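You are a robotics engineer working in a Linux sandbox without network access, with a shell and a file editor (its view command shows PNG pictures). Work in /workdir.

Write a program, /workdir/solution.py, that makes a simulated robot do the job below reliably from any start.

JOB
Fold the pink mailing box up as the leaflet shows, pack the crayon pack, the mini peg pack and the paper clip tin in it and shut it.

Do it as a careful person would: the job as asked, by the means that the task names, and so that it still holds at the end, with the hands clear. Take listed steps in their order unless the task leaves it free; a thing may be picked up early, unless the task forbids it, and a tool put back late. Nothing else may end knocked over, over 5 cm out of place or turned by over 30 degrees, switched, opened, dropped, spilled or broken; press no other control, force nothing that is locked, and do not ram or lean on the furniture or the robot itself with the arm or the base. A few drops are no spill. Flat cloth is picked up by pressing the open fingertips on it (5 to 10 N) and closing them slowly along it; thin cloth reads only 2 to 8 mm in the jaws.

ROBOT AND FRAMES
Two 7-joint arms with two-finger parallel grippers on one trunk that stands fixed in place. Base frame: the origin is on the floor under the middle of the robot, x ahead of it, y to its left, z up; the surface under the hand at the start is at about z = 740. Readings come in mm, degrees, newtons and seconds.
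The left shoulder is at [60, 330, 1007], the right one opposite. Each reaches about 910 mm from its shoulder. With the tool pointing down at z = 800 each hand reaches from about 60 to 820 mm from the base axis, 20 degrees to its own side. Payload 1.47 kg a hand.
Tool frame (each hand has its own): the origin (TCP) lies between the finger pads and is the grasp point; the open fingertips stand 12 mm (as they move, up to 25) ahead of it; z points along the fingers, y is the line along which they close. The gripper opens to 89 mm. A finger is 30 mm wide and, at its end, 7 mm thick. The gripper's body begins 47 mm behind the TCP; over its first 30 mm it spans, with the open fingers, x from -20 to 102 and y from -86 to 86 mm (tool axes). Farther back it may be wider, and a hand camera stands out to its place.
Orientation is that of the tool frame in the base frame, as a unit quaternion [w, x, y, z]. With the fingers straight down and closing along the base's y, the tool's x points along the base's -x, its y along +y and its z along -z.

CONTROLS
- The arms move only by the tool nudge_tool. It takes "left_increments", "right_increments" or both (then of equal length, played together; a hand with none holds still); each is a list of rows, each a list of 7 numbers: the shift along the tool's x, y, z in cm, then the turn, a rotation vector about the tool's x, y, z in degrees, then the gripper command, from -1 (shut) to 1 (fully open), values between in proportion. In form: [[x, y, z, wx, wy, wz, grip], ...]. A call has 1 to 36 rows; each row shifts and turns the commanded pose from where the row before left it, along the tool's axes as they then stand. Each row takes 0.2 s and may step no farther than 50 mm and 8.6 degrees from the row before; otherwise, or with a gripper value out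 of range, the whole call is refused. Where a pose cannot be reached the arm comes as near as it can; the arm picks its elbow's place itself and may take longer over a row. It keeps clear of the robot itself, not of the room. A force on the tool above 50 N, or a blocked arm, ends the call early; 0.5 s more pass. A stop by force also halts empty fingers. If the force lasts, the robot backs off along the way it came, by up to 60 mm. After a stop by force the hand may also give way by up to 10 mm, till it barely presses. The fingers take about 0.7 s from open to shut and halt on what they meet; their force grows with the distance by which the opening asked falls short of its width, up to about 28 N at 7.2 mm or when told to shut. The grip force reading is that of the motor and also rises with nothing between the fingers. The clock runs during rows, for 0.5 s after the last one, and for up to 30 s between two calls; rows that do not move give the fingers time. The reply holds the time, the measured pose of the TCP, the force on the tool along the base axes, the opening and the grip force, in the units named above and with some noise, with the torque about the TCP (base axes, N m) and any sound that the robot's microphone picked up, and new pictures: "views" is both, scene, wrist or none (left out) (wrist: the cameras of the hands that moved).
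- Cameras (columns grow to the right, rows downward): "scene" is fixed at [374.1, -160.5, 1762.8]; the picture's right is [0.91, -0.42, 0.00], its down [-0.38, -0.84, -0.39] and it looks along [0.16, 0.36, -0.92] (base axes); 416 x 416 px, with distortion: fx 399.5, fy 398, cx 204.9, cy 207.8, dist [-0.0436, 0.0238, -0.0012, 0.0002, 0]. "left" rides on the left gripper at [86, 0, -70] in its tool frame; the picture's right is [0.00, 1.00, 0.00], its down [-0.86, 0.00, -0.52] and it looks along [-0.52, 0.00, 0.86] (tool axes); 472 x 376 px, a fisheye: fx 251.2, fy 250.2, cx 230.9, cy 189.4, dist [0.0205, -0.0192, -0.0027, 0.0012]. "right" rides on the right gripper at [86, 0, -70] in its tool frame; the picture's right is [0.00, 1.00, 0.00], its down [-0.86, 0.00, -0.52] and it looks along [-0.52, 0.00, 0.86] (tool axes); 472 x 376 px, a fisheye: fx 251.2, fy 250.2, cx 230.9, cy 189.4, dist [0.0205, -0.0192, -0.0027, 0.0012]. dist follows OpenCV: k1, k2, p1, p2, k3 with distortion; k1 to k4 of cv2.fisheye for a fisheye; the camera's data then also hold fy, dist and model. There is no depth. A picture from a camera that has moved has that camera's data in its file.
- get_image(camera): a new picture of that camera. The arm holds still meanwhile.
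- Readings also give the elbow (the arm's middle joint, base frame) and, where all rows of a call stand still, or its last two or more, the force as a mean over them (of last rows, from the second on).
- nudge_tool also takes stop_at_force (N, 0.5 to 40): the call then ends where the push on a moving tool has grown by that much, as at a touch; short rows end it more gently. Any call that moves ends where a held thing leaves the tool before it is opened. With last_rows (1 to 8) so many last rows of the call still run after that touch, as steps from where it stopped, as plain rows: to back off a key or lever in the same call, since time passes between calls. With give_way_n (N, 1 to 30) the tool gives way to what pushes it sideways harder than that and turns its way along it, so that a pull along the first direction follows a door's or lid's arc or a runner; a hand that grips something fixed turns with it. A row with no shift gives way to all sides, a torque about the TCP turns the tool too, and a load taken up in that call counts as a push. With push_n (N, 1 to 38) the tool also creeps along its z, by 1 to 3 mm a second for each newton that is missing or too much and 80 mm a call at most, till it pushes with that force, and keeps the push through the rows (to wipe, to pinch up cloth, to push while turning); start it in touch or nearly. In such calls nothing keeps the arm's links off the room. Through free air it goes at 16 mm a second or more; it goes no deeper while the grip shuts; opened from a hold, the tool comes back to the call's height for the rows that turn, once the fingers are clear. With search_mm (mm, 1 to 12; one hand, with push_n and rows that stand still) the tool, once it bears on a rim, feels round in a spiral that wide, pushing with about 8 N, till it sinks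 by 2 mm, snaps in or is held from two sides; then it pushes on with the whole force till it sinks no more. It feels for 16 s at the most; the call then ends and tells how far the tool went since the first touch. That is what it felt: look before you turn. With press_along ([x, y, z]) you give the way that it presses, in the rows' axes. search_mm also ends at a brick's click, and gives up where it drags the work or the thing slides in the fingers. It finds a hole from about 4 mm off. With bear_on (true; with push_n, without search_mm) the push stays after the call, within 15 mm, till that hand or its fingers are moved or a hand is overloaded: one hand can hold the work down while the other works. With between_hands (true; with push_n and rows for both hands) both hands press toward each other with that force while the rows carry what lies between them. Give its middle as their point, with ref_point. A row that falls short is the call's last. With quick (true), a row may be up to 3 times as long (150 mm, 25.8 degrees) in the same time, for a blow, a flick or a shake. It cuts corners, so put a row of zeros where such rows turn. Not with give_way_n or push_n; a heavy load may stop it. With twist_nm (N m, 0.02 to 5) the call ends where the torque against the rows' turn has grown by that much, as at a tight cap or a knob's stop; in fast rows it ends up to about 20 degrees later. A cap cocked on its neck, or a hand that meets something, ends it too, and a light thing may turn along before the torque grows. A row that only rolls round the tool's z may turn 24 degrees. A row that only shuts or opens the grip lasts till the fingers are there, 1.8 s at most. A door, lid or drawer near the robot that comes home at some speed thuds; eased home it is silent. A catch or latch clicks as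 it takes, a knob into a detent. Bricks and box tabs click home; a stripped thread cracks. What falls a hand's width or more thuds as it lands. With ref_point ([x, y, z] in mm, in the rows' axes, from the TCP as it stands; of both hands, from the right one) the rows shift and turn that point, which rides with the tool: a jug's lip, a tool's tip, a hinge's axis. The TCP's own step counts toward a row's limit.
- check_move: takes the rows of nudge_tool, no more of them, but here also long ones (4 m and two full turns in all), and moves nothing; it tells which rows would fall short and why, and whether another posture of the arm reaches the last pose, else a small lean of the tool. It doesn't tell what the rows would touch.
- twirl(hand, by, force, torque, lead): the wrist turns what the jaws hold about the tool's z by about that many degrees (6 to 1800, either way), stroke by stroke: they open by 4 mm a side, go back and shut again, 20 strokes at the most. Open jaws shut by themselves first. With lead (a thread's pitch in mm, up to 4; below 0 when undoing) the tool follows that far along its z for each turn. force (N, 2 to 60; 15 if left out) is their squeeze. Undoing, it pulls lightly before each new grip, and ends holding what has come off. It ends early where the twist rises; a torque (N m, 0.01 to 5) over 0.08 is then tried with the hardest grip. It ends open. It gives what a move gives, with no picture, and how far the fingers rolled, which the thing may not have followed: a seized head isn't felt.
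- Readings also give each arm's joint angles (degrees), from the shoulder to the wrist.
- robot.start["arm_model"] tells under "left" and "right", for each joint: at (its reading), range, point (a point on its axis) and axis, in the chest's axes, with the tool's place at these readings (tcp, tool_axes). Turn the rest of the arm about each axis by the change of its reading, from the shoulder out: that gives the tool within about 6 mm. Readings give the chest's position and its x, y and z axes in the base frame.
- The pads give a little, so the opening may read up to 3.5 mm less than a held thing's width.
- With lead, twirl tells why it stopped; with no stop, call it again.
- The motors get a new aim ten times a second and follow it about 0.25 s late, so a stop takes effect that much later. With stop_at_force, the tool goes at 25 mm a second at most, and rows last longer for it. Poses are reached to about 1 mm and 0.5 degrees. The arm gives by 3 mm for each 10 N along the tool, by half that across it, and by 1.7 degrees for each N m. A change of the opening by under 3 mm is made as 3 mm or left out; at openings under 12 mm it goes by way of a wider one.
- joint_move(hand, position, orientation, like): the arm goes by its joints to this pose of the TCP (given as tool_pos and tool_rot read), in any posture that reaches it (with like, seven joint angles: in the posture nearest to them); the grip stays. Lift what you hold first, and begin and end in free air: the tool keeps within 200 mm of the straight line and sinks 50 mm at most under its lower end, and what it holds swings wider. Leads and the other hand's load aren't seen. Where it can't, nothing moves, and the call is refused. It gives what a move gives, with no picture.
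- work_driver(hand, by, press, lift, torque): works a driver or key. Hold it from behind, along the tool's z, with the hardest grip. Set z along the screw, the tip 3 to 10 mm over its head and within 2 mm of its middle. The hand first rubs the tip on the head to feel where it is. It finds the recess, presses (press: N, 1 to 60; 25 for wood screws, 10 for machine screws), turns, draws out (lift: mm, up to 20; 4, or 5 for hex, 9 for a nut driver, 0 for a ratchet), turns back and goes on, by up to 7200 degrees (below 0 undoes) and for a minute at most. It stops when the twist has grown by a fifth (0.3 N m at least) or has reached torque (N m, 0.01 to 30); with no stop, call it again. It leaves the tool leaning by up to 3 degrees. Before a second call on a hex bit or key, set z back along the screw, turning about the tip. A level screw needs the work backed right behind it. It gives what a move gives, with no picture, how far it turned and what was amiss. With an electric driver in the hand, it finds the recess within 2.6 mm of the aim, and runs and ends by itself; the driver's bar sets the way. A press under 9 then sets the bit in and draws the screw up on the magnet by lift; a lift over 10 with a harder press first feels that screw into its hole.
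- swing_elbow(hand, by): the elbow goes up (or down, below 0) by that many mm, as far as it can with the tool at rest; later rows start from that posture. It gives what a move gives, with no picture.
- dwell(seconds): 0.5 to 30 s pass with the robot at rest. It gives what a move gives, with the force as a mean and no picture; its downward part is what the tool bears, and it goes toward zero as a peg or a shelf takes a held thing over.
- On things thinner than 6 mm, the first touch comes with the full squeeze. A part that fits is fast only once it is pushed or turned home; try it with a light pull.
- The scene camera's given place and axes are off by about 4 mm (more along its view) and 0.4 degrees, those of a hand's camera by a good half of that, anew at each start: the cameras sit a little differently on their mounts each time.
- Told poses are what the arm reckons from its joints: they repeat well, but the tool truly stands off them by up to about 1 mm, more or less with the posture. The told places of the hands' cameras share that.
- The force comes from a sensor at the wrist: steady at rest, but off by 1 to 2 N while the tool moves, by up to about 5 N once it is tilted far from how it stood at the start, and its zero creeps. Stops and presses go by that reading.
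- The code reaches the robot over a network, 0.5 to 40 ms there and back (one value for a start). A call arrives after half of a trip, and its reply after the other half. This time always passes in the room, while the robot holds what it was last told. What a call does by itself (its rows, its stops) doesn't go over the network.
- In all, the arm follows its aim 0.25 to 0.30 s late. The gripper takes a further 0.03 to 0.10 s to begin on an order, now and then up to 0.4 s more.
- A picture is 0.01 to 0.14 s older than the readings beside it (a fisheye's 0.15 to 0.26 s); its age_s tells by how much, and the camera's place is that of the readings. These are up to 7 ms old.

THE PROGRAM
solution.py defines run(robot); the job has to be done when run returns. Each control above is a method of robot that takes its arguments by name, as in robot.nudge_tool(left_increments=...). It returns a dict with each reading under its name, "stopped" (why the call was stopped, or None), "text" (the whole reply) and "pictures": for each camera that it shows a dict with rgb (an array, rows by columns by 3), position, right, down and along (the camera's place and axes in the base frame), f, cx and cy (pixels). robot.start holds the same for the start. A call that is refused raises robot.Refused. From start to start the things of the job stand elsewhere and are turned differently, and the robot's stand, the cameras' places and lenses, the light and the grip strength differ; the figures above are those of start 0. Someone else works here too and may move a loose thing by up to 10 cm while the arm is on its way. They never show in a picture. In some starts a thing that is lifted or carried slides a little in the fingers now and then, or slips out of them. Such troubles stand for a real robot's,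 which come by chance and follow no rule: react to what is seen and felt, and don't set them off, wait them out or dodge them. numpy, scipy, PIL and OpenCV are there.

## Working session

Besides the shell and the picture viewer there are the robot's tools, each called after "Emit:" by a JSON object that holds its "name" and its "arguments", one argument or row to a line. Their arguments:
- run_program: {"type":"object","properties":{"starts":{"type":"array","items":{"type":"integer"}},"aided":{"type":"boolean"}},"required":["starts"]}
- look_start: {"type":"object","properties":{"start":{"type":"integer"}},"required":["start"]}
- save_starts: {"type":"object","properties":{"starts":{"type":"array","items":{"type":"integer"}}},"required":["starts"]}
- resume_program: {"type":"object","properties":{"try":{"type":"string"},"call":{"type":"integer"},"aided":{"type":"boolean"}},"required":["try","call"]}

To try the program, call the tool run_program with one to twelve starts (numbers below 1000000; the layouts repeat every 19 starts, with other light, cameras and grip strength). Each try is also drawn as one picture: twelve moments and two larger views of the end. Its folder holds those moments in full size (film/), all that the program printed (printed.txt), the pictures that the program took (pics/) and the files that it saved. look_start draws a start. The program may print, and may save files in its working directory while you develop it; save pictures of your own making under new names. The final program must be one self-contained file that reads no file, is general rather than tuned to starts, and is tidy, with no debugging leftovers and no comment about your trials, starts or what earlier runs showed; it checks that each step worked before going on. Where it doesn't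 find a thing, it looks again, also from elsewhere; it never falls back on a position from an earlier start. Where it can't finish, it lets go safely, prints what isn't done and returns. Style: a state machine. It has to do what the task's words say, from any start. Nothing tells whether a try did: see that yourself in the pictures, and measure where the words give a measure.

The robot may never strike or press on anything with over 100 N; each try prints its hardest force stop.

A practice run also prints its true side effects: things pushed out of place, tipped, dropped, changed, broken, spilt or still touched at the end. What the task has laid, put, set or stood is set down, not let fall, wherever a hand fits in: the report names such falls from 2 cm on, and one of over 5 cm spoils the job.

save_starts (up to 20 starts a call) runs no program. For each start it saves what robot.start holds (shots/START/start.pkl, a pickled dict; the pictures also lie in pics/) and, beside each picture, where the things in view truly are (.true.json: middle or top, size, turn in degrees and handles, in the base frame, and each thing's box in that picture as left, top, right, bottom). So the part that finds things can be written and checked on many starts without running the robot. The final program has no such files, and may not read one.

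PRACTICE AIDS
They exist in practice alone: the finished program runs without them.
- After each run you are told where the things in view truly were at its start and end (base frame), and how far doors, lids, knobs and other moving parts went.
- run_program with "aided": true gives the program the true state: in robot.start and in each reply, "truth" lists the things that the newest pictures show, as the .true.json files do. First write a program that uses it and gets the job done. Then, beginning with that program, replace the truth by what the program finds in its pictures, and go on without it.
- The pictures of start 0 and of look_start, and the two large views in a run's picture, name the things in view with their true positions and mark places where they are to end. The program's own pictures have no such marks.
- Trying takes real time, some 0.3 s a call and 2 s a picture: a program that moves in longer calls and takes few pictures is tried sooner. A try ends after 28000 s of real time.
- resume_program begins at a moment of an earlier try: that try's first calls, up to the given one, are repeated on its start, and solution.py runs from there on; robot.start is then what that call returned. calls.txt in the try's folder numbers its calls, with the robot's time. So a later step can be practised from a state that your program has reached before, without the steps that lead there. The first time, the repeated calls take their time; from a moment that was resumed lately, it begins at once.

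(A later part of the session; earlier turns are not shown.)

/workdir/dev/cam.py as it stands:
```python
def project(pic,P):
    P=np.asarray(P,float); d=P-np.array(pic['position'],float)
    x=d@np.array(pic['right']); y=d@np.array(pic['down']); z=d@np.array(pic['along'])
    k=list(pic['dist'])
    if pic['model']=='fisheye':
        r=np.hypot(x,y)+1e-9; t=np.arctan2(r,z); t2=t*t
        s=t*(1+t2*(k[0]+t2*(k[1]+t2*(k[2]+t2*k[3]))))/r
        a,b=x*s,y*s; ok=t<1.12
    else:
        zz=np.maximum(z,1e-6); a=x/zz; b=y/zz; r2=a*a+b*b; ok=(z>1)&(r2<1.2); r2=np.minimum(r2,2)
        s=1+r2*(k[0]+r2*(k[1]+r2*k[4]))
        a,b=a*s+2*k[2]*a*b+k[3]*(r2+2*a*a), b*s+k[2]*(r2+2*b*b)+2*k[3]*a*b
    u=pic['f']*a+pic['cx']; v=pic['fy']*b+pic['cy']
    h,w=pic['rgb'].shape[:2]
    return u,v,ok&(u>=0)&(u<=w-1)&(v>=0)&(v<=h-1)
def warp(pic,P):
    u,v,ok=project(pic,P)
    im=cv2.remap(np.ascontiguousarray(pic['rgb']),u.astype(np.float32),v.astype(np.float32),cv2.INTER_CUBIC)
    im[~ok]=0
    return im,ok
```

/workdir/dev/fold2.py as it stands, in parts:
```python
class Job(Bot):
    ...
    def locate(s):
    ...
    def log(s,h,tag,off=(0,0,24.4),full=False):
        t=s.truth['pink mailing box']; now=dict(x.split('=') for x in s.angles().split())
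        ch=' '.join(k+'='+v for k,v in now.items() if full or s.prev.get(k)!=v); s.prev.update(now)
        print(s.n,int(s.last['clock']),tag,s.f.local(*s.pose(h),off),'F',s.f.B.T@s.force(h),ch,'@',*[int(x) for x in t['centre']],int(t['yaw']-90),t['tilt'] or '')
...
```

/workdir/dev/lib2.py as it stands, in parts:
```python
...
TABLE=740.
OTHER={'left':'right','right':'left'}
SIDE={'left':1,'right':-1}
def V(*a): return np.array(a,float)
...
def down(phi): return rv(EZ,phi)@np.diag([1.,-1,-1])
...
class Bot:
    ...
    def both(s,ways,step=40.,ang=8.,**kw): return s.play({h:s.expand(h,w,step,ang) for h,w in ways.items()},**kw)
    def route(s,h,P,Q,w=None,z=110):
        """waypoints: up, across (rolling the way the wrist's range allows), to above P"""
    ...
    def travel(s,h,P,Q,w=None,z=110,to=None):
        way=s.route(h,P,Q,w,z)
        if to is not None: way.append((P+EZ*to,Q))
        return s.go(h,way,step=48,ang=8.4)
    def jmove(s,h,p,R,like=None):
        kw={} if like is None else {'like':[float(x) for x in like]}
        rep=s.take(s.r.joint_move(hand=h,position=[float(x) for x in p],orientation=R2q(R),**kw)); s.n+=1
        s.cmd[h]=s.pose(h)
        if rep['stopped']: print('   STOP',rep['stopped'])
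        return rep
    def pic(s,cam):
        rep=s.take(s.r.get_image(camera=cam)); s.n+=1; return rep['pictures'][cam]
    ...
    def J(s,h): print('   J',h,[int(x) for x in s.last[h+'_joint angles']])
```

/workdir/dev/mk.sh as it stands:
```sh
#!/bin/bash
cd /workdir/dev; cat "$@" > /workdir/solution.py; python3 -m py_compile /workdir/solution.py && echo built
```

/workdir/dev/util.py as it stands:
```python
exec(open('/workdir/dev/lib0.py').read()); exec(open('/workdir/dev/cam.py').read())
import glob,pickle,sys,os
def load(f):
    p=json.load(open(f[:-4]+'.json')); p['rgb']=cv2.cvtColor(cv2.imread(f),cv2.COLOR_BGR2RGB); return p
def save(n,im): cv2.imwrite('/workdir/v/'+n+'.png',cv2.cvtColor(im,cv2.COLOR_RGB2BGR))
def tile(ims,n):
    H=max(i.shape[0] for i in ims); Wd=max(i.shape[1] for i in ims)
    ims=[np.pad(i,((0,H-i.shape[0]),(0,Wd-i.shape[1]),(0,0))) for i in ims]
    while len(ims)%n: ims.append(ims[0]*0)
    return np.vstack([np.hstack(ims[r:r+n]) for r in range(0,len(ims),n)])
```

```bash
cd /workdir/dev; cat > e17.py <<'E'
def run(robot):
    s=Job(robot); F,K=s.F,s.K
    tr={h:s.route(h,V(450,SIDE[h]*300,1100),down(SIDE[h]*90),89,z=240) for h in OTHER}
    s.both(tr,step=48,ang=8.4)
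    for h in OTHER:
        s.jmove(h,V(450,SIDE[h]*300,1100),down(SIDE[h]*90),like=[4,-15,0,110,0,60,94]); s.J(h)
    for c in ('left','right','scene'): s.pic(c)
    s.locate(); f=s.f; T=dict(s.truth)
    c=f.c+f.B@V(-50,0,250)
    for h in ('right','left'):
        for phi in (SIDE[h]*90,-SIDE[h]*60):
            s.travel(h,c,down(phi),89); s.pic(h)
        for n in ('crayon pack','mini peg pack','paper clip tin'):
            if n in T and (T[n]['centre'][1]>60)==(h=='left'):
                p=V(*T[n]['centre']); p[2]=TABLE+100
                if p[0]>740: p[0]=740
                s.travel(h,p,down(SIDE[h]*30),89); s.pic(h)
        s.travel(h,V(450,SIDE[h]*300,1100),down(SIDE[h]*90),89)
    json.dump({'first':T,'last':s.truth},open('truth.json','w'))
E
./mk.sh lib2.py clear.py fold2.py e17.py
```

```text
built
```

Emit:
{"name": "run_program", "arguments": {
  "starts": [19,25,29,40,50,71],
  "aided": true
}}

```text
start 19: the program ran to its end; ended at 33 s after 22 calls; force stops 0; side effects: none; picture: runs/036_start19/film.png
truly, at the start (base frame, mm): pink mailing box middle [472.0, 255.0, 741.0], turned 63.0 degrees; crayon pack middle [613.0, -31.0, 748.0], turned -136.0 degrees; pink mailing box inside top [471.0, 256.0, 743.0], turned 63.0 degrees; mini peg pack middle [613.0, 440.0, 748.0], turned -38.0 degrees; paper clip tin middle [534.0, -143.0, 748.0], turned -92.0 degrees; pink mailing box back wall middle [389.0, 297.0, 741.0], turned to -0.0 degrees (shut 90.0, open 0.0); pink mailing box lid middle [310.0, 337.0, 741.0], turned to -0.0 degrees (shut 90.0, open 0.0); pink mailing box left back ear middle [339.0, 196.0, 741.0], turned to 0.0 degrees (shut 90.0, open 0.0); pink mailing box left front ear middle [504.0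, 113.0, 741.0], turned to -0.0 degrees (shut 90.0, open 0.0); pink mailing box left lid wing middle [262.0, 247.0, 741.0], turned to 0.0 degrees (shut 90.0, open 0.0); pink mailing box left side middle [421.0, 154.0, 741.0], turned to -0.0 degrees (shut 90.0, open 0.0); pink mailing box right back ear middle [440.0, 398.0, 741.0], turned to 0.0 degrees (shut 90.0, open 0.0); pink mailing box right lid wing middle [353.0, 429.0, 741.0], turned to 0.0 degrees (shut 90.0, open 0.0); pink mailing box lid flap middle [236.0, 374.0, 741.0], turned to 0.0 degrees (shut 90.0, open 0.0); pink mailing box right side middle [523.0, 356.0, 741.0], turned to -0.0 degrees (shut 90.0, open 0.0); pink mailing box front wall middle [555.0, 213.0, 741.0], turned to -0.0 degrees (shut 90.0, open 0.0)
truly, at the end (base frame, mm): pink mailing box middle [472.0, 255.0, 741.0], turned 63.0 degrees; crayon pack middle [613.0, -31.0, 748.0], turned -136.0 degrees; pink mailing box inside top [471.0, 256.0, 743.0], turned 63.0 degrees; mini peg pack middle [613.0, 440.0, 748.0], turned -38.0 degrees; paper clip tin middle [534.0, -143.0, 748.0], turned -92.0 degrees; pink mailing box back wall middle [389.0, 297.0, 741.0], turned to -0.0 degrees (shut 90.0, open 0.0); pink mailing box right side middle [523.0, 356.0, 741.0], turned to -0.0 degrees (shut 90.0, open 0.0); pink mailing box right back ear middle [440.0, 398.0, 741.0], turned to 0.0 degrees (shut 90.0, open 0.0); pink mailing box front wall middle [555.0, 213.0, 741.0], turned to -0.0 degrees (shut 90.0, open 0.0); pink mailing box lid middle [310.0, 337.0, 741.0], turned to -0.0 degrees (shut 90.0, open 0.0); pink mailing box left side middle [421.0, 154.0, 741.0], turned to -0.0 degrees (shut 90.0, open 0.0); pink mailing box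 left back ear middle [339.0, 196.0, 741.0], turned to 0.0 degrees (shut 90.0, open 0.0); pink mailing box right front ear middle [606.0, 315.0, 741.0], turned to -0.0 degrees (shut 90.0, open 0.0); pink mailing box right lid wing middle [353.0, 429.0, 741.0], turned to 0.0 degrees (shut 90.0, open 0.0); pink mailing box wall top middle [582.0, 200.0, 741.0], turned to -0.0 degrees (shut 90.0, open 0.0); pink mailing box inner wall middle [608.0, 187.0, 741.0], turned to -0.0 degrees (shut 90.0, open 0.0)
truly, parts that move: pink mailing box back wall turns from 90 (shut) to 0 (open) degrees: -0 at the start, -0 to -0 on the way, -0 at the end; pink mailing box lid turns from 90 (shut) to 0 (open) degrees: -0 at the start, -0 to -0 on the way, -0 at the end; pink mailing box left back ear turns from 90 (shut) to 0 (open) degrees: 0 at the start, 0 to 0 on the way, 0 at the end; pink mailing box left front ear turns from 90 (shut) to 0 (open) degrees: -0 at the start, -0 to -0 on the way, -0 at the end; pink mailing box left lid wing turns from 90 (shut) to 0 (open) degrees: 0 at the start, 0 to 0 on the way, 0 at the end; pink mailing box left side turns from 90 (shut) to 0 (open) degrees: -0 at the start, -0 to -0 on the way, -0 at the end; pink mailing box right back ear turns from 90 (shut) to 0 (open) degrees: 0 at the start, 0 to 0 on the way, 0 at the end; pink mailing box right lid wing turns from 90 (shut) to 0 (open) degrees: 0 at the start, 0 to 0 on the way, 0 at the end
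   J left [0, -16, 3, 112, 1, 84, 93]
   J right [3, -16, 1, 112, 0, 84, 94]
   GAP right -37 (9, 5)
   OFF right 74.5 0.4 
   GAP right -37 (9, 5)
   OFF right 73.6 147.7

start 25: the program ran to its end; ended at 35 s after 22 calls; force stops 0; side effects: none; picture: runs/036_start25/film.png
truly, at the start (base frame, mm): pink mailing box middle [471.0, 188.0, 741.0], turned 137.0 degrees; crayon pack middle [665.0, -104.0, 748.0], turned 10.0 degrees; pink mailing box inside top [470.0, 187.0, 743.0], turned 137.0 degrees; mini peg pack middle [512.0, 443.0, 748.0], turned 64.0 degrees; paper clip tin middle [594.0, -291.0, 748.0], turned -118.0 degrees; pink mailing box left lid wing middle [419.0, -16.0, 741.0], turned to 0.0 degrees (shut 90.0, open 0.0); pink mailing box right side middle [389.0, 266.0, 741.0], turned to -0.0 degrees (shut 90.0, open 0.0); pink mailing box left back ear middle [490.0, 44.0, 741.0], turned to 0.0 degrees (shut 90.0, open 0.0); pink mailing box right back ear middle [325.0, 198.0, 741.0], turned to 0.0 degrees (shut 90.0, open 0.0); pink mailing box lid flap middle [290.0, -5.0, 741.0], turned to 0.0 degrees (shut 90.0, open 0.0); pink mailing box right front ear middle [452.0, 333.0, 741.0], turned to -0.0 degrees (shut 90.0, open 0.0); pink mailing box back wall middle [407.0, 120.0, 741.0], turned to -0.0 degrees (shut 90.0, open 0.0); pink mailing box lid middle [347.0, 56.0, 741.0], turned to -0.0 degrees (shut 90.0, open 0.0); pink mailing box front wall middle [535.0, 256.0, 741.0], turned to -0.0 degrees (shut 90.0, open 0.0); pink mailing box wall top middle [555.0, 278.0, 741.0], turned to -0.0 degrees (shut 90.0, open 0.0); pink mailing box right lid wing middle [271.0, 123.0, 741.0], turned to 0.0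 degrees (shut 90.0, open 0.0)
truly, at the end (base frame, mm): pink mailing box middle [471.0, 188.0, 741.0], turned 137.0 degrees; crayon pack middle [665.0, -104.0, 748.0], turned 10.0 degrees; pink mailing box inside top [470.0, 187.0, 743.0], turned 137.0 degrees; mini peg pack middle [512.0, 443.0, 748.0], turned 64.0 degrees; paper clip tin middle [594.0, -291.0, 748.0], turned -118.0 degrees; pink mailing box right front ear middle [452.0, 333.0, 741.0], turned to -0.0 degrees (shut 90.0, open 0.0); pink mailing box right side middle [389.0, 266.0, 741.0], turned to -0.0 degrees (shut 90.0, open 0.0); pink mailing box front wall middle [535.0, 256.0, 741.0], turned to -0.0 degrees (shut 90.0, open 0.0); pink mailing box wall top middle [555.0, 278.0, 741.0], turned to -0.0 degrees (shut 90.0, open 0.0); pink mailing box inner wall middle [576.0, 300.0, 741.0], turned to -0.0 degrees (shut 90.0, open 0.0); pink mailing box right back ear middle [325.0, 198.0, 741.0], turned to 0.0 degrees (shut 90.0, open 0.0); pink mailing box back wall middle [407.0, 120.0, 741.0], turned to -0.0 degrees (shut 90.0, open 0.0); pink mailing box left front ear middle [617.0, 179.0, 741.0], turned to -0.0 degrees (shut 90.0, open 0.0); pink mailing box left side middle [554.0, 111.0, 741.0], turned to -0.0 degrees (shut 90.0, open 0.0); pink mailing box right lid wing middle [271.0, 123.0, 741.0], turned to 0.0 degrees (shut 90.0, open 0.0); pink mailing box left back ear middle [490.0, 44.0, 741.0], turned to 0.0 degrees (shut 90.0, open 0.0)
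truly, parts that move: pink mailing box left lid wing turns from 90 (shut) to 0 (open) degrees: 0 at the start, 0 to 0 on the way, 0 at the end; pink mailing box right side turns from 90 (shut) to 0 (open) degrees: -0 at the start, -0 to -0 on the way, -0 at the end; pink mailing box left back ear turns from 90 (shut) to 0 (open) degrees: 0 at the start, 0 to 0 on the way, 0 at the end; pink mailing box right back ear turns from 90 (shut) to 0 (open) degrees: 0 at the start, 0 to 0 on the way, 0 at the end; pink mailing box lid flap turns from 90 (shut) to 0 (open) degrees: 0 at the start, 0 to 0 on the way, 0 at the end; pink mailing box right front ear turns from 90 (shut) to 0 (open) degrees: -0 at the start, -0 to -0 on the way, -0 at the end; pink mailing box back wall turns from 90 (shut) to 0 (open) degrees: -0 at the start, -0 to -0 on the way, -0 at the end; pink mailing box lid turns from 90 (shut) to 0 (open) degrees: -0 at the start, -0 to -0 on the way, -0 at the end
   J left [2, -16, 2, 112, 0, 84, 93]
   J right [5, -16, -1, 112, 0, 84, 94]

start 29: the program ran to its end; ended at 37 s after 22 calls; force stops 0; side effects: none; picture: runs/036_start29/film.png
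truly, at the start (base frame, mm): pink mailing box middle [453.0, -26.0, 741.0], turned -148.0 degrees; crayon pack middle [502.0, -369.0, 748.0], turned 1.0 degrees; pink mailing box inside top [454.0, -27.0, 743.0], turned -148.0 degrees; mini peg pack middle [571.0, 352.0, 748.0], turned 95.0 degrees; paper clip tin middle [641.0, -339.0, 748.0], turned 34.0 degrees; pink mailing box left front ear middle [501.0, 112.0, 741.0], turned to -0.0 degrees (shut 90.0, open 0.0); pink mailing box front wall middle [404.0, 53.0, 741.0], turned to -0.0 degrees (shut 90.0, open 0.0); pink mailing box wall top middle [388.0, 79.0, 741.0], turned to -0.0 degrees (shut 90.0, open 0.0); pink mailing box inner wall middle [373.0, 104.0, 741.0], turned to -0.0 degrees (shut 90.0, open 0.0); pink mailing box right lid wing middle [464.0, -236.0, 741.0], turned to 0.0 degrees (shut 90.0, open 0.0); pink mailing box left side middle [549.0, 34.0, 741.0], turned to -0.0 degrees (shut 90.0, open 0.0); pink mailing box lid middle [549.0, -180.0, 741.0], turned to -0.0 degrees (shut 90.0, open 0.0); pink mailing box lid flap middle [593.0, -251.0, 741.0], turned to 0.0 degrees (shut 90.0, open 0.0); pink mailing box right back ear middle [406.0, -164.0, 741.0], turned to 0.0 degrees (shut 90.0, open 0.0); pink mailing box back wall middle [502.0, -105.0, 741.0], turned to -0.0 degrees (shut 90.0, open 0.0); pink mailing box right front ear middle [308.0, -7.0, 741.0], turned to -0.0 degrees (shut 90.0, open 0.0)
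truly, at the end (base frame, mm): pink mailing box middle [453.0, -26.0, 741.0], turned -148.0 degrees; crayon pack middle [502.0, -369.0, 748.0], turned 1.0 degrees; pink mailing box inside top [454.0, -27.0, 743.0], turned -148.0 degrees; mini peg pack middle [571.0, 352.0, 748.0], turned 95.0 degrees; paper clip tin middle [641.0, -339.0, 748.0], turned 34.0 degrees; pink mailing box right lid wing middle [464.0, -236.0, 741.0], turned to 0.0 degrees (shut 90.0, open 0.0); pink mailing box right back ear middle [406.0, -164.0, 741.0], turned to 0.0 degrees (shut 90.0, open 0.0); pink mailing box lid flap middle [593.0, -251.0, 741.0], turned to 0.0 degrees (shut 90.0, open 0.0); pink mailing box lid middle [549.0, -180.0, 741.0], turned to -0.0 degrees (shut 90.0, open 0.0); pink mailing box left front ear middle [501.0, 112.0, 741.0], turned to -0.0 degrees (shut 90.0, open 0.0); pink mailing box back wall middle [502.0, -105.0, 741.0], turned to -0.0 degrees (shut 90.0, open 0.0); pink mailing box inner wall middle [373.0, 104.0, 741.0], turned to -0.0 degrees (shut 90.0, open 0.0); pink mailing box wall top middle [388.0, 79.0, 741.0], turned to -0.0 degrees (shut 90.0, open 0.0); pink mailing box right side middle [357.0, -85.0, 741.0], turned to -0.0 degrees (shut 90.0, open 0.0); pink mailing box front wall middle [404.0, 53.0, 741.0], turned to -0.0 degrees (shut 90.0, open 0.0); pink mailing box left lid wing middle [637.0, -129.0, 741.0], turned to 0.0 degrees (shut 90.0, open 0.0)
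truly, parts that move: pink mailing box left front ear turns from 90 (shut) to 0 (open) degrees: -0 at the start, -0 to -0 on the way, -0 at the end; pink mailing box front wall turns from 90 (shut) to 0 (open) degrees: -0 at the start, -0 to -0 on the way, -0 at the end; pink mailing box wall top turns from 90 (shut) to 0 (open) degrees: -0 at the start, -0 to -0 on the way, -0 at the end; pink mailing box inner wall turns from 90 (shut) to 0 (open) degrees: -0 at the start, -0 to -0 on the way, -0 at the end; pink mailing box right lid wing turns from 90 (shut) to 0 (open) degrees: 0 at the start, 0 to 0 on the way, 0 at the end; pink mailing box left side turns from 90 (shut) to 0 (open) degrees: -0 at the start, -0 to -0 on the way, -0 at the end; pink mailing box lid turns from 90 (shut) to 0 (open) degrees: -0 at the start, -0 to -0 on the way, -0 at the end; pink mailing box lid flap turns from 90 (shut) to 0 (open) degrees: 0 at the start, 0 to 0 on the way, 0 at the end
   J left [3, -16, 1, 112, 0, 84, 93]
   J right [3, -16, 0, 112, 0, 84, 94]

start 40: the program ran to its end; ended at 34 s after 22 calls; force stops 0; side effects: none; picture: runs/036_start40/film.png
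truly, at the start (base frame, mm): pink mailing box middle [573.0, 132.0, 741.0], turned 7.0 degrees; crayon pack middle [728.0, -230.0, 748.0], turned -30.0 degrees; pink mailing box inside top [573.0, 134.0, 743.0], turned 7.0 degrees; mini peg pack middle [802.0, 112.0, 748.0], turned 176.0 degrees; paper clip tin middle [769.0, -43.0, 748.0], turned 158.0 degrees; pink mailing box left back ear middle [449.0, 210.0, 741.0], turned to 0.0 degrees (shut 90.0, open 0.0); pink mailing box left lid wing middle [449.0, 303.0, 741.0], turned to 0.0 degrees (shut 90.0, open 0.0); pink mailing box back wall middle [561.0, 225.0, 741.0], turned to -0.0 degrees (shut 90.0, open 0.0); pink mailing box lid middle [550.0, 312.0, 741.0], turned to -0.0 degrees (shut 90.0, open 0.0); pink mailing box left side middle [461.0, 118.0, 741.0], turned to -0.0 degrees (shut 90.0, open 0.0); pink mailing box lid flap middle [540.0, 395.0, 741.0], turned to 0.0 degrees (shut 90.0, open 0.0); pink mailing box right lid wing middle [651.0, 328.0, 741.0], turned to 0.0 degrees (shut 90.0, open 0.0); pink mailing box right back ear middle [674.0, 238.0, 741.0], turned to 0.0 degrees (shut 90.0, open 0.0); pink mailing box left front ear middle [472.0, 26.0, 741.0], turned to -0.0 degrees (shut 90.0, open 0.0); pink mailing box right side middle [685.0, 146.0, 741.0], turned to -0.0 degrees (shut 90.0, open 0.0); pink mailing box front wall middle [584.0, 40.0, 741.0], turned to -0.0 degrees (shut 90.0, open 0.0)
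truly, at the end (base frame, mm): pink mailing box middle [573.0, 132.0, 741.0], turned 7.0 degrees; crayon pack middle [728.0, -230.0, 748.0], turned -30.0 degrees; pink mailing box inside top [573.0, 134.0, 743.0], turned 7.0 degrees; mini peg pack middle [802.0, 112.0, 748.0], turned 176.0 degrees; paper clip tin middle [769.0, -43.0, 748.0], turned 158.0 degrees; pink mailing box left lid wing middle [449.0, 303.0, 741.0], turned to 0.0 degrees (shut 90.0, open 0.0); pink mailing box left back ear middle [449.0, 210.0, 741.0], turned to 0.0 degrees (shut 90.0, open 0.0); pink mailing box lid middle [550.0, 312.0, 741.0], turned to -0.0 degrees (shut 90.0, open 0.0); pink mailing box lid flap middle [540.0, 395.0, 741.0], turned to 0.0 degrees (shut 90.0, open 0.0); pink mailing box back wall middle [561.0, 225.0, 741.0], turned to -0.0 degrees (shut 90.0, open 0.0); pink mailing box left side middle [461.0, 118.0, 741.0], turned to -0.0 degrees (shut 90.0, open 0.0); pink mailing box right lid wing middle [651.0, 328.0, 741.0], turned to 0.0 degrees (shut 90.0, open 0.0); pink mailing box right back ear middle [674.0, 238.0, 741.0], turned to 0.0 degrees (shut 90.0, open 0.0)
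truly, parts that move: pink mailing box left back ear turns from 90 (shut) to 0 (open) degrees: 0 at the start, 0 to 0 on the way, 0 at the end; pink mailing box left lid wing turns from 90 (shut) to 0 (open) degrees: 0 at the start, 0 to 0 on the way, 0 at the end; pink mailing box back wall turns from 90 (shut) to 0 (open) degrees: -0 at the start, -0 to -0 on the way, -0 at the end; pink mailing box lid turns from 90 (shut) to 0 (open) degrees: -0 at the start, -0 to -0 on the way, -0 at the end; pink mailing box left side turns from 90 (shut) to 0 (open) degrees: -0 at the start, -0 to -0 on the way, -0 at the end; pink mailing box lid flap turns from 90 (shut) to 0 (open) degrees: 0 at the start, 0 to 0 on the way, 0 at the end; pink mailing box right lid wing turns from 90 (shut) to 0 (open) degrees: 0 at the start, 0 to 0 on the way, 0 at the end; pink mailing box right back ear turns from 90 (shut) to 0 (open) degrees: 0 at the start, 0 to 0 on the way, 0 at the end
   J left [3, -16, 1, 112, 0, 84, 93]
   J right [3, -16, 1, 112, 0, 84, 93]
   OFF right 52.6 0.1 
   OFF right 49.7 138.9 
   OFF right 39.5 0.2

start 50: the program ran to its end; ended at 38 s after 22 calls; force stops 0; side effects: none; picture: runs/036_start50/film.png
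truly, at the start (base frame, mm): pink mailing box middle [487.0, 77.0, 741.0], turned 23.0 degrees; crayon pack middle [574.0, -441.0, 748.0], turned 130.0 degrees; pink mailing box inside top [486.0, 79.0, 743.0], turned 23.0 degrees; mini peg pack middle [645.0, 289.0, 748.0], turned -145.0 degrees; paper clip tin middle [749.0, -334.0, 748.0], turned -139.0 degrees; pink mailing box back wall middle [450.0, 163.0, 741.0], turned to -0.0 degrees (shut 90.0, open 0.0); pink mailing box left back ear middle [347.0, 119.0, 741.0], turned to 0.0 degrees (shut 90.0, open 0.0); pink mailing box lid middle [416.0, 244.0, 741.0], turned to -0.0 degrees (shut 90.0, open 0.0); pink mailing box left side middle [382.0, 33.0, 741.0], turned to -0.0 degrees (shut 90.0, open 0.0); pink mailing box right back ear middle [555.0, 206.0, 741.0], turned to 0.0 degrees (shut 90.0, open 0.0); pink mailing box left lid wing middle [322.0, 208.0, 741.0], turned to 0.0 degrees (shut 90.0, open 0.0); pink mailing box right side middle [591.0, 121.0, 741.0], turned to -0.0 degrees (shut 90.0, open 0.0); pink mailing box right lid wing middle [509.0, 287.0, 741.0], turned to 0.0 degrees (shut 90.0, open 0.0); pink mailing box front wall middle [523.0, -9.0, 741.0], turned to -0.0 degrees (shut 90.0, open 0.0); pink mailing box lid flap middle [384.0, 321.0, 741.0], turned to 0.0 degrees (shut 90.0, open 0.0); pink mailing box left front ear middle [418.0, -52.0, 741.0], turned to -0.0 degrees (shut 90.0, open 0.0)
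truly, at the end (base frame, mm): pink mailing box middle [487.0, 77.0, 741.0], turned 23.0 degrees; crayon pack middle [574.0, -441.0, 748.0], turned 130.0 degrees; pink mailing box inside top [486.0, 79.0, 743.0], turned 23.0 degrees; mini peg pack middle [645.0, 289.0, 748.0], turned -145.0 degrees; paper clip tin middle [749.0, -334.0, 748.0], turned -139.0 degrees; pink mailing box right lid wing middle [509.0, 287.0, 741.0], turned to 0.0 degrees (shut 90.0, open 0.0); pink mailing box lid middle [416.0, 244.0, 741.0], turned to -0.0 degrees (shut 90.0, open 0.0); pink mailing box lid flap middle [384.0, 321.0, 741.0], turned to 0.0 degrees (shut 90.0, open 0.0); pink mailing box back wall middle [450.0, 163.0, 741.0], turned to -0.0 degrees (shut 90.0, open 0.0); pink mailing box right back ear middle [555.0, 206.0, 741.0], turned to 0.0 degrees (shut 90.0, open 0.0); pink mailing box left lid wing middle [322.0, 208.0, 741.0], turned to 0.0 degrees (shut 90.0, open 0.0); pink mailing box left back ear middle [347.0, 119.0, 741.0], turned to 0.0 degrees (shut 90.0, open 0.0); pink mailing box right side middle [591.0, 121.0, 741.0], turned to -0.0 degrees (shut 90.0, open 0.0); pink mailing box left front ear middle [418.0, -52.0, 741.0], turned to -0.0 degrees (shut 90.0, open 0.0); pink mailing box inner wall middle [546.0, -63.0, 741.0], turned to -0.0 degrees (shut 90.0, open 0.0)
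truly, parts that move: pink mailing box back wall turns from 90 (shut) to 0 (open) degrees: -0 at the start, -0 to -0 on the way, -0 at the end; pink mailing box left back ear turns from 90 (shut) to 0 (open) degrees: 0 at the start, 0 to 0 on the way, 0 at the end; pink mailing box lid turns from 90 (shut) to 0 (open) degrees: -0 at the start, -0 to -0 on the way, -0 at the end; pink mailing box left side turns from 90 (shut) to 0 (open) degrees: -0 at the start, -0 to -0 on the way, -0 at the end; pink mailing box right back ear turns from 90 (shut) to 0 (open) degrees: 0 at the start, 0 to 0 on the way, 0 at the end; pink mailing box left lid wing turns from 90 (shut) to 0 (open) degrees: 0 at the start, 0 to 0 on the way, 0 at the end; pink mailing box right side turns from 90 (shut) to 0 (open) degrees: -0 at the start, -0 to -0 on the way, -0 at the end; pink mailing box right lid wing turns from 90 (shut) to 0 (open) degrees: 0 at the start, 0 to 0 on the way, 0 at the end
   J left [0, -16, 3, 112, 1, 84, 93]
   J right [3, -16, 1, 112, 0, 84, 93]

start 71: the program ran to its end; ended at 38 s after 22 calls; force stops 0; side effects: none; picture: runs/036_start71/film.png
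truly, at the start (base frame, mm): pink mailing box middle [634.0, 71.0, 741.0], turned 102.0 degrees; crayon pack middle [671.0, -168.0, 748.0], turned 38.0 degrees; pink mailing box inside top [633.0, 71.0, 743.0], turned 102.0 degrees; mini peg pack middle [587.0, 368.0, 748.0], turned 28.0 degrees; paper clip tin middle [610.0, -335.0, 748.0], turned 115.0 degrees; pink mailing box left lid wing middle [475.0, -66.0, 741.0], turned to 0.0 degrees (shut 90.0, open 0.0); pink mailing box left back ear middle [567.0, -58.0, 741.0], turned to 0.0 degrees (shut 90.0, open 0.0); pink mailing box lid flap middle [375.0, 17.0, 741.0], turned to 0.0 degrees (shut 90.0, open 0.0); pink mailing box right lid wing middle [433.0, 133.0, 741.0], turned to 0.0 degrees (shut 90.0, open 0.0); pink mailing box lid middle [457.0, 34.0, 741.0], turned to -0.0 degrees (shut 90.0, open 0.0); pink mailing box right back ear middle [521.0, 163.0, 741.0], turned to 0.0 degrees (shut 90.0, open 0.0); pink mailing box back wall middle [543.0, 52.0, 741.0], turned to -0.0 degrees (shut 90.0, open 0.0); pink mailing box left side middle [658.0, -39.0, 741.0], turned to -0.0 degrees (shut 90.0, open 0.0); pink mailing box right side middle [611.0, 182.0, 741.0], turned to -0.0 degrees (shut 90.0, open 0.0); pink mailing box right front ear middle [702.0, 201.0, 741.0], turned to -0.0 degrees (shut 90.0, open 0.0)
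truly, at the end (base frame, mm): pink mailing box middle [634.0, 71.0, 741.0], turned 102.0 degrees; crayon pack middle [671.0, -168.0, 748.0], turned 38.0 degrees; pink mailing box inside top [633.0, 71.0, 743.0], turned 102.0 degrees; mini peg pack middle [587.0, 368.0, 748.0], turned 28.0 degrees; paper clip tin middle [610.0, -335.0, 748.0], turned 115.0 degrees; pink mailing box right back ear middle [521.0, 163.0, 741.0], turned to 0.0 degrees (shut 90.0, open 0.0); pink mailing box right lid wing middle [433.0, 133.0, 741.0], turned to 0.0 degrees (shut 90.0, open 0.0); pink mailing box right side middle [611.0, 182.0, 741.0], turned to -0.0 degrees (shut 90.0, open 0.0); pink mailing box left lid wing middle [475.0, -66.0, 741.0], turned to 0.0 degrees (shut 90.0, open 0.0); pink mailing box back wall middle [543.0, 52.0, 741.0], turned to -0.0 degrees (shut 90.0, open 0.0); pink mailing box lid middle [457.0, 34.0, 741.0], turned to -0.0 degrees (shut 90.0, open 0.0); pink mailing box right front ear middle [702.0, 201.0, 741.0], turned to -0.0 degrees (shut 90.0, open 0.0); pink mailing box left back ear middle [567.0, -58.0, 741.0], turned to 0.0 degrees (shut 90.0, open 0.0)
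truly, parts that move: pink mailing box left lid wing turns from 90 (shut) to 0 (open) degrees: 0 at the start, 0 to 0 on the way, 0 at the end; pink mailing box left back ear turns from 90 (shut) to 0 (open) degrees: 0 at the start, 0 to 0 on the way, 0 at the end; pink mailing box lid flap turns from 90 (shut) to 0 (open) degrees: 0 at the start, 0 to 0 on the way, 0 at the end; pink mailing box right lid wing turns from 90 (shut) to 0 (open) degrees: 0 at the start, 0 to 0 on the way, 0 at the end; pink mailing box lid turns from 90 (shut) to 0 (open) degrees: -0 at the start, -0 to -0 on the way, -0 at the end; pink mailing box right back ear turns from 90 (shut) to 0 (open) degrees: 0 at the start, 0 to 0 on the way, 0 at the end; pink mailing box back wall turns from 90 (shut) to 0 (open) degrees: -0 at the start, -0 to -0 on the way, -0 at the end; pink mailing box left side turns from 90 (shut) to 0 (open) degrees: -0 at the start, -0 to -0 on the way, -0 at the end
   J left [3, -16, 0, 112, 0, 84, 94]
   J right [3, -16, 0, 112, 0, 84, 94]
```

```bash
ls /workdir/runs/04*; ls /workdir/runs/036*/ /workdir/runs/036*/pics
```

```text
/workdir/runs/036_start19/:
calls.txt
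film
film.png
pics
printed.txt
solution.py
truth.json

/workdir/runs/036_start19/pics:
000_left.json
000_left.png
000_right.json
000_right.png
000_scene.json
000_scene.png
005_left.json
005_left.png
006_right.json
006_right.png
007_scene.json
007_scene.png
009_right.json
009_right.png
011_right.json
011_right.png
014_right.json
014_right.png
016_right.json
016_right.png
020_left.json
020_left.png
022_left.json
022_left.png
025_left.json
025_left.png

/workdir/runs/036_start25/:
calls.txt
film
film.png
pics
printed.txt
solution.py
truth.json

/workdir/runs/036_start25/pics:
000_left.json
000_left.png
000_right.json
000_right.png
000_scene.json
000_scene.png
005_left.json
005_left.png
006_right.json
006_right.png
007_scene.json
007_scene.png
009_right.json
009_right.png
012_right.json
012_right.png
014_right.json
014_right.png
016_right.json
016_right.png
020_left.json
020_left.png
023_left.json
023_left.png
025_left.json
025_left.png

/workdir/runs/036_start29/:
calls.txt
film
film.png
pics
printed.txt
solution.py
truth.json

/workdir/runs/036_start29/pics:
000_left.json
000_left.png
000_right.json
000_right.png
000_scene.json
000_scene.png
005_left.json
005_left.png
006_right.json
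006_right.png
007_scene.json
007_scene.png
009_right.json
009_right.png
012_right.json
012_right.png
014_right.json
014_right.png
016_right.json
016_right.png
020_left.json
020_left.png
023_left.json
023_left.png
025_left.json
025_left.png

/workdir/runs/036_start40/:
calls.txt
film
film.png
pics
printed.txt
solution.py
truth.json

/workdir/runs/036_start40/pics:
000_left.json
000_left.png
000_right.json
000_right.png
000_scene.json
000_scene.png
005_left.json
005_left.png
006_right.json
006_right.png
007_scene.json
007_scene.png
009_right.json
009_right.png
011_right.json
011_right.png
014_right.json
014_right.png
016_right.json
016_right.png
020_left.json
020_left.png
023_left.json
023_left.png
025_left.json
025_left.png

/workdir/runs/036_start50/:
calls.txt
film
film.png
pics
printed.txt
solution.py
truth.json

/workdir/runs/036_start50/pics:
000_left.json
000_left.png
000_right.json
000_right.png
000_scene.json
000_scene.png
005_left.json
005_left.png
006_right.json
006_right.png
007_scene.json
007_scene.png
009_right.json
009_right.png
012_right.json
012_right.png
014_right.json
014_right.png
017_right.json
017_right.png
020_left.json
020_left.png
023_left.json
023_left.png
025_left.json
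025_left.png

/workdir/runs/036_start71/:
calls.txt
film
film.png
pics
printed.txt
solution.py
truth.json

/workdir/runs/036_start71/pics:
000_left.json
000_left.png
000_right.json
000_right.png
000_scene.json
000_scene.png
005_left.json
005_left.png
006_right.json
006_right.png
007_scene.json
007_scene.png
009_right.json
009_right.png
012_right.json
012_right.png
014_right.json
014_right.png
016_right.json
016_right.png
020_left.json
020_left.png
023_left.json
023_left.png
025_left.json
025_left.pngls: cannot access '/workdir/runs/04*': No such file or directory
```

```bash
cd /workdir/dev; python3 - <<'E'
exec(open('util.py').read())
ims=[]
for k in (19,25,29,40,50,71):
    d=f'/workdir/runs/036_start{k}/pics/'
    for n in ('005_left','006_right'): ims.append(load(d+n+'.png')['rgb'])
save('a',tile(ims,4))
ims=[]
for k in (29,71):
    fs=sorted(glob.glob(f'/workdir/runs/036_start{k}/pics/*.png'))[6:]
    ims+=[load(f)['rgb'] for f in (fs[0],fs[1],fs[2],fs[3],fs[4],fs[6])]
save('b',tile(ims,4))
E
```

```text
(no output)
```

View /workdir/v/a.png

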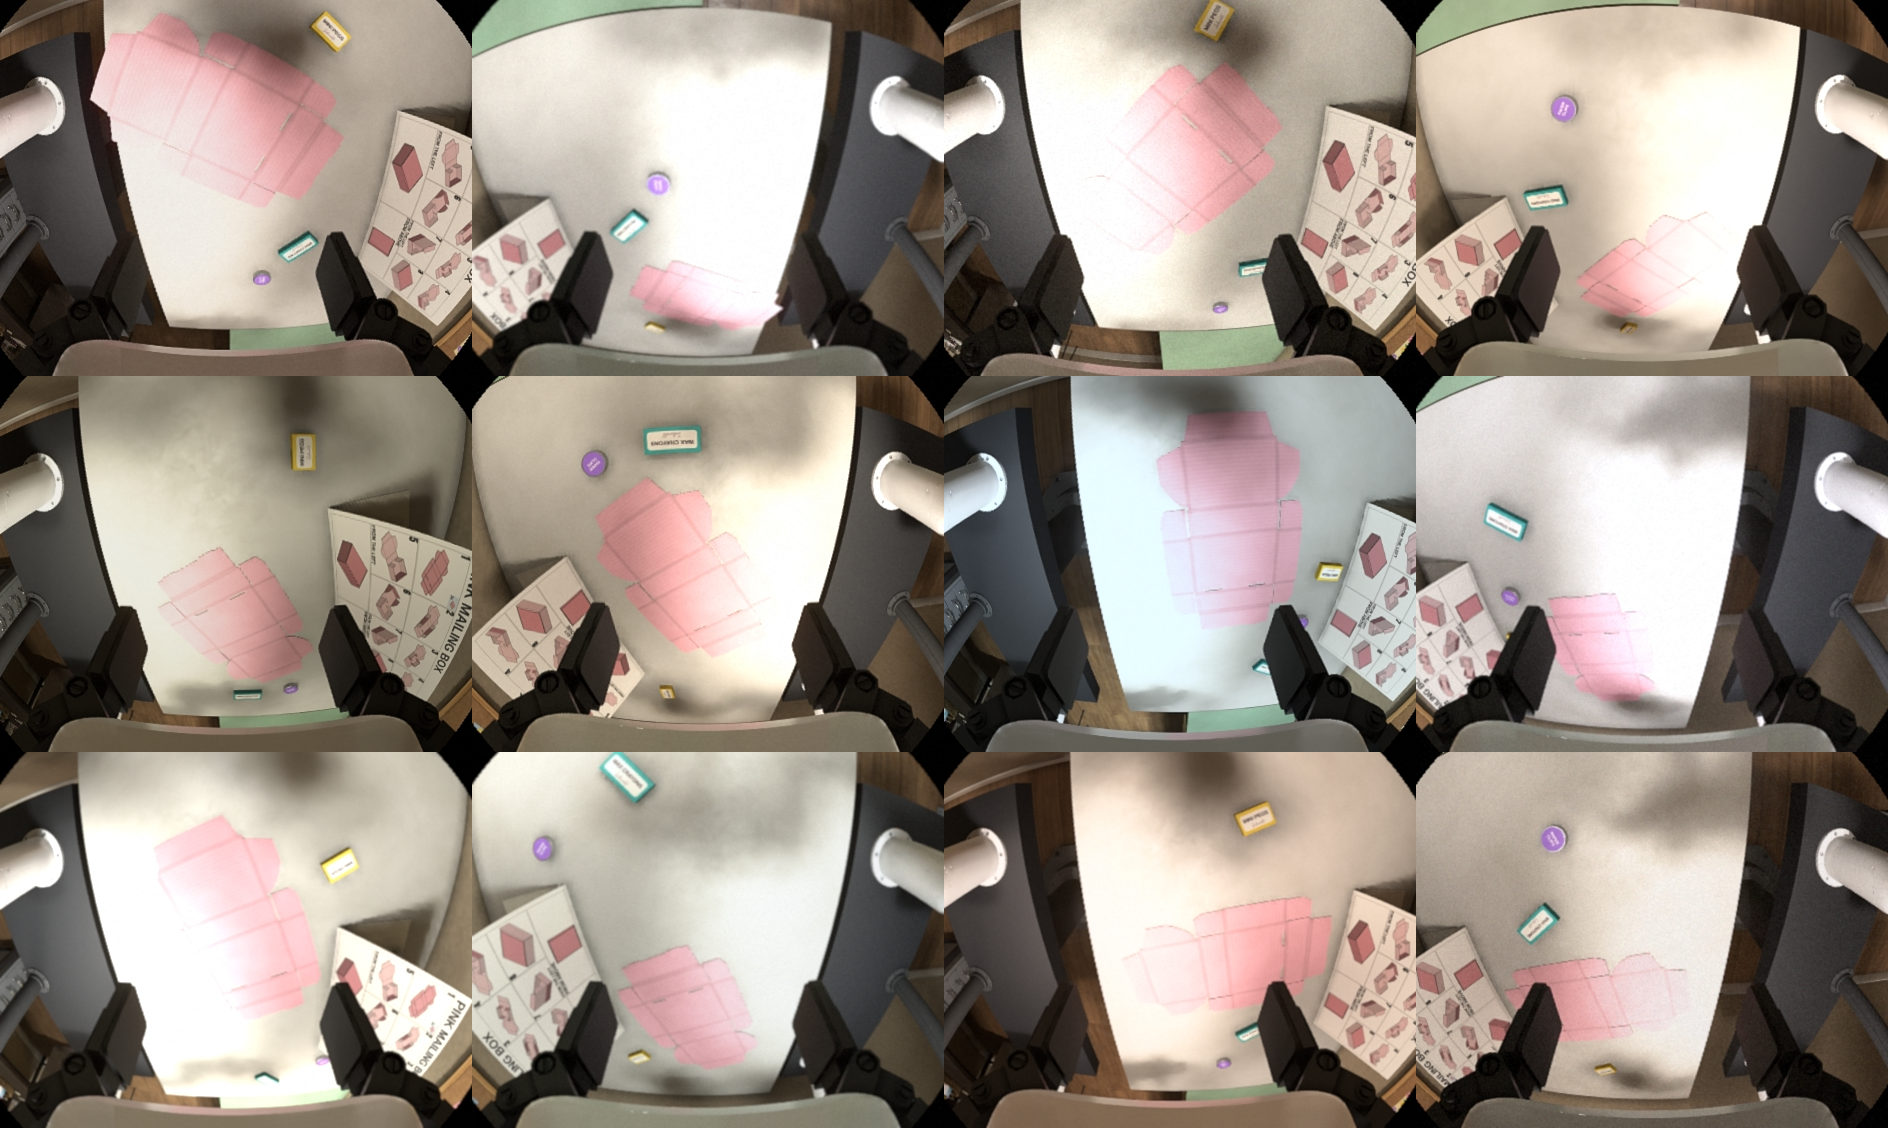

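View /workdir/v/b.png

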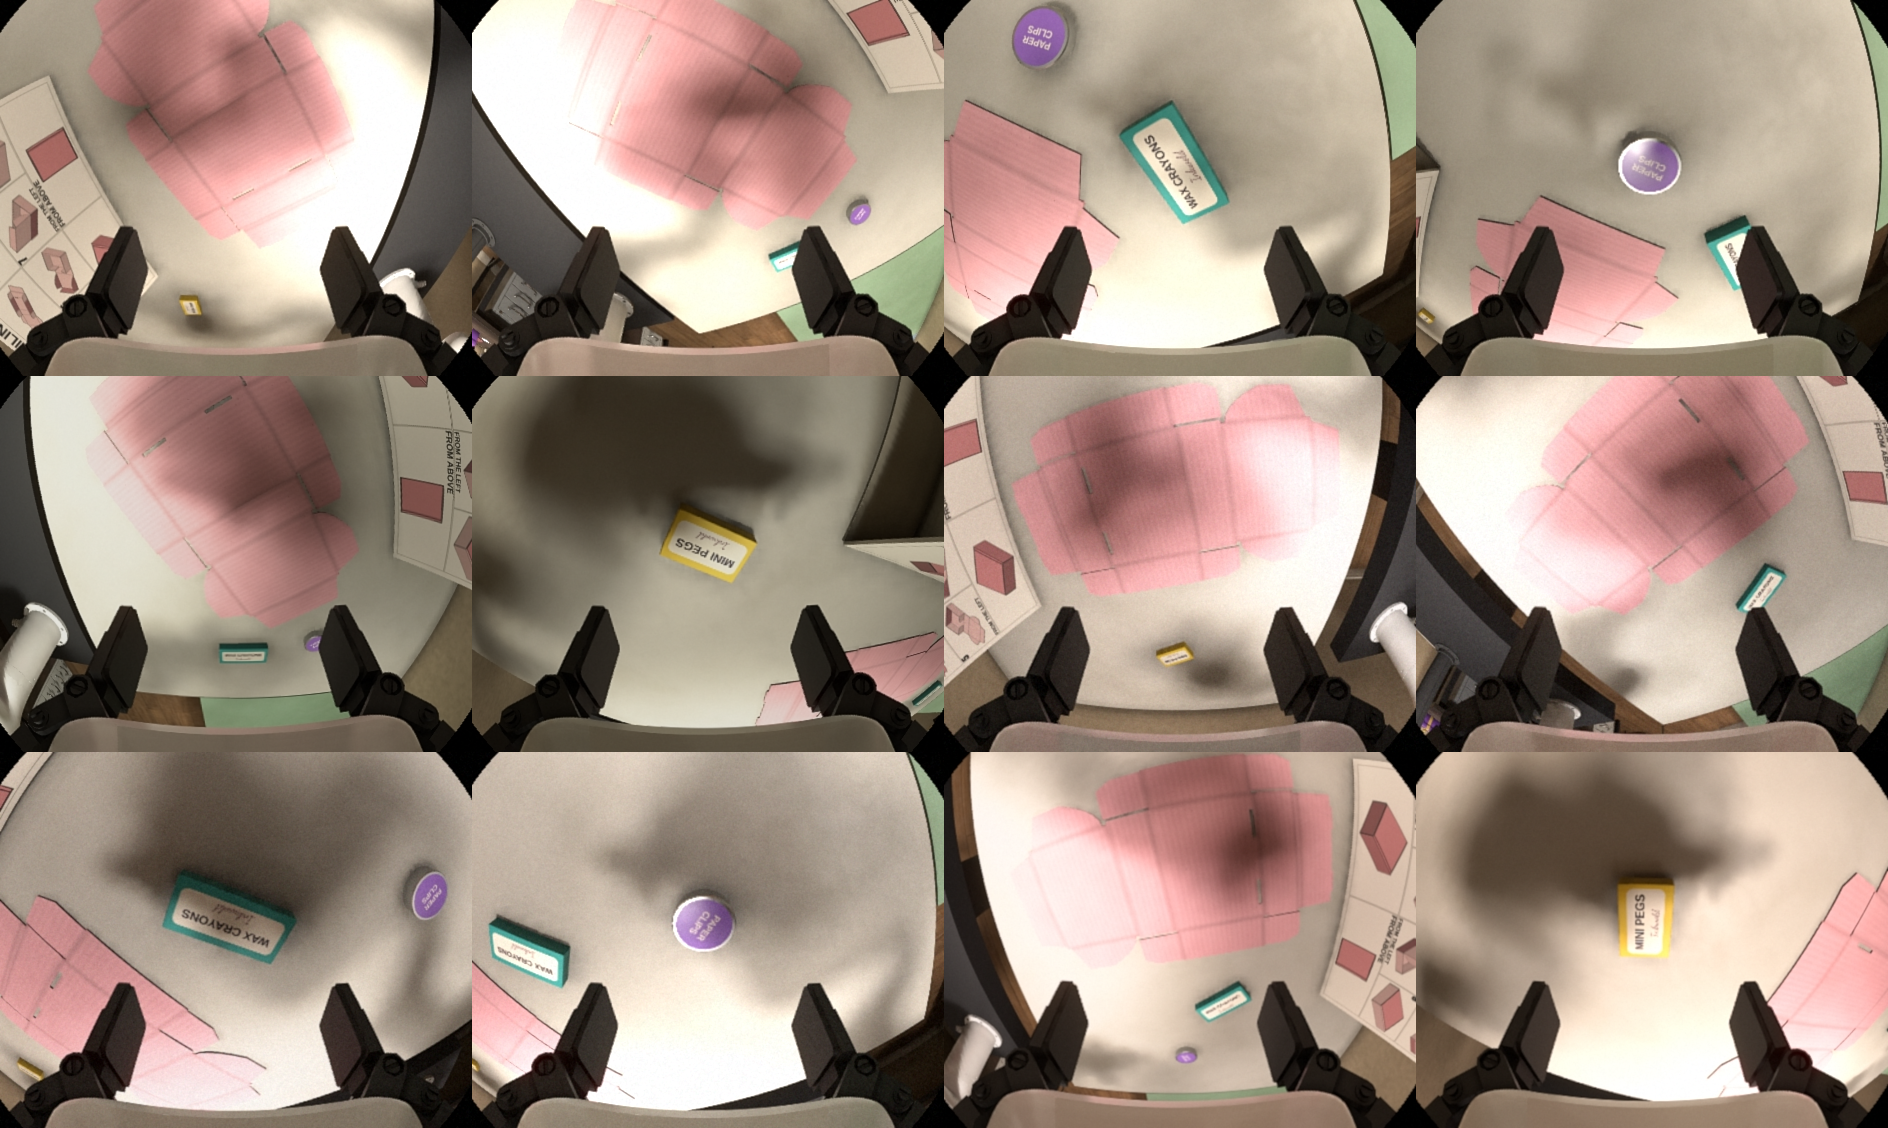

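```bash
cd /workdir/dev; python3 - <<'E'
exec(open('util.py').read())
def pinkness(rgb):
    l=np.log(cv2.GaussianBlur(rgb.astype(np.float32),(0,0),0.8)+12); return l[...,0]+l[...,2]-2*l[...,1]
ims=[]
for k in (19,25,40,50):
    d=f'/workdir/runs/036_start{k}/pics/'
    for n in ('005_left','006_right'):
        p=pinkness(load(d+n+'.png')['rgb']); ims.append(cv2.applyColorMap(np.clip((p+.15)/.65*255,0,255).astype(np.uint8),cv2.COLORMAP_TURBO)[...,::-1])
save('a',tile(ims,4))
n=np.array([np.cos(np.radians(8)),np.sin(np.radians(8)),0]); t=np.array([n[1],-n[0],0]); o=np.array([817,74,740])-96.5*n; up=(193*n+[0,0,265])/np.hypot(193,265)
U,W=np.meshgrid(np.arange(-240,240,1.),np.arange(350,-30,-1.))
P=o+U[...,None]*t+W[...,None]*up
ims=[warp(load(f'/workdir/shots/1/pics/000_{c}.png'),P)[0] for c in ('scene','left','right')]
for im in ims:
    for u in range(-200,201,50): cv2.line(im,(u+240,368),(u+240,380),(0,0,255),1); cv2.putText(im,str(u),(u+228,364),0,.35,(0,0,255),1)
    for w in range(0,350,50): cv2.line(im,(0,350-w),(10,350-w),(0,0,255),1); cv2.putText(im,str(w),(12,354-w),0,.35,(0,0,255),1)
save('b',tile(ims,3))
E
```

```text
(no output)
```

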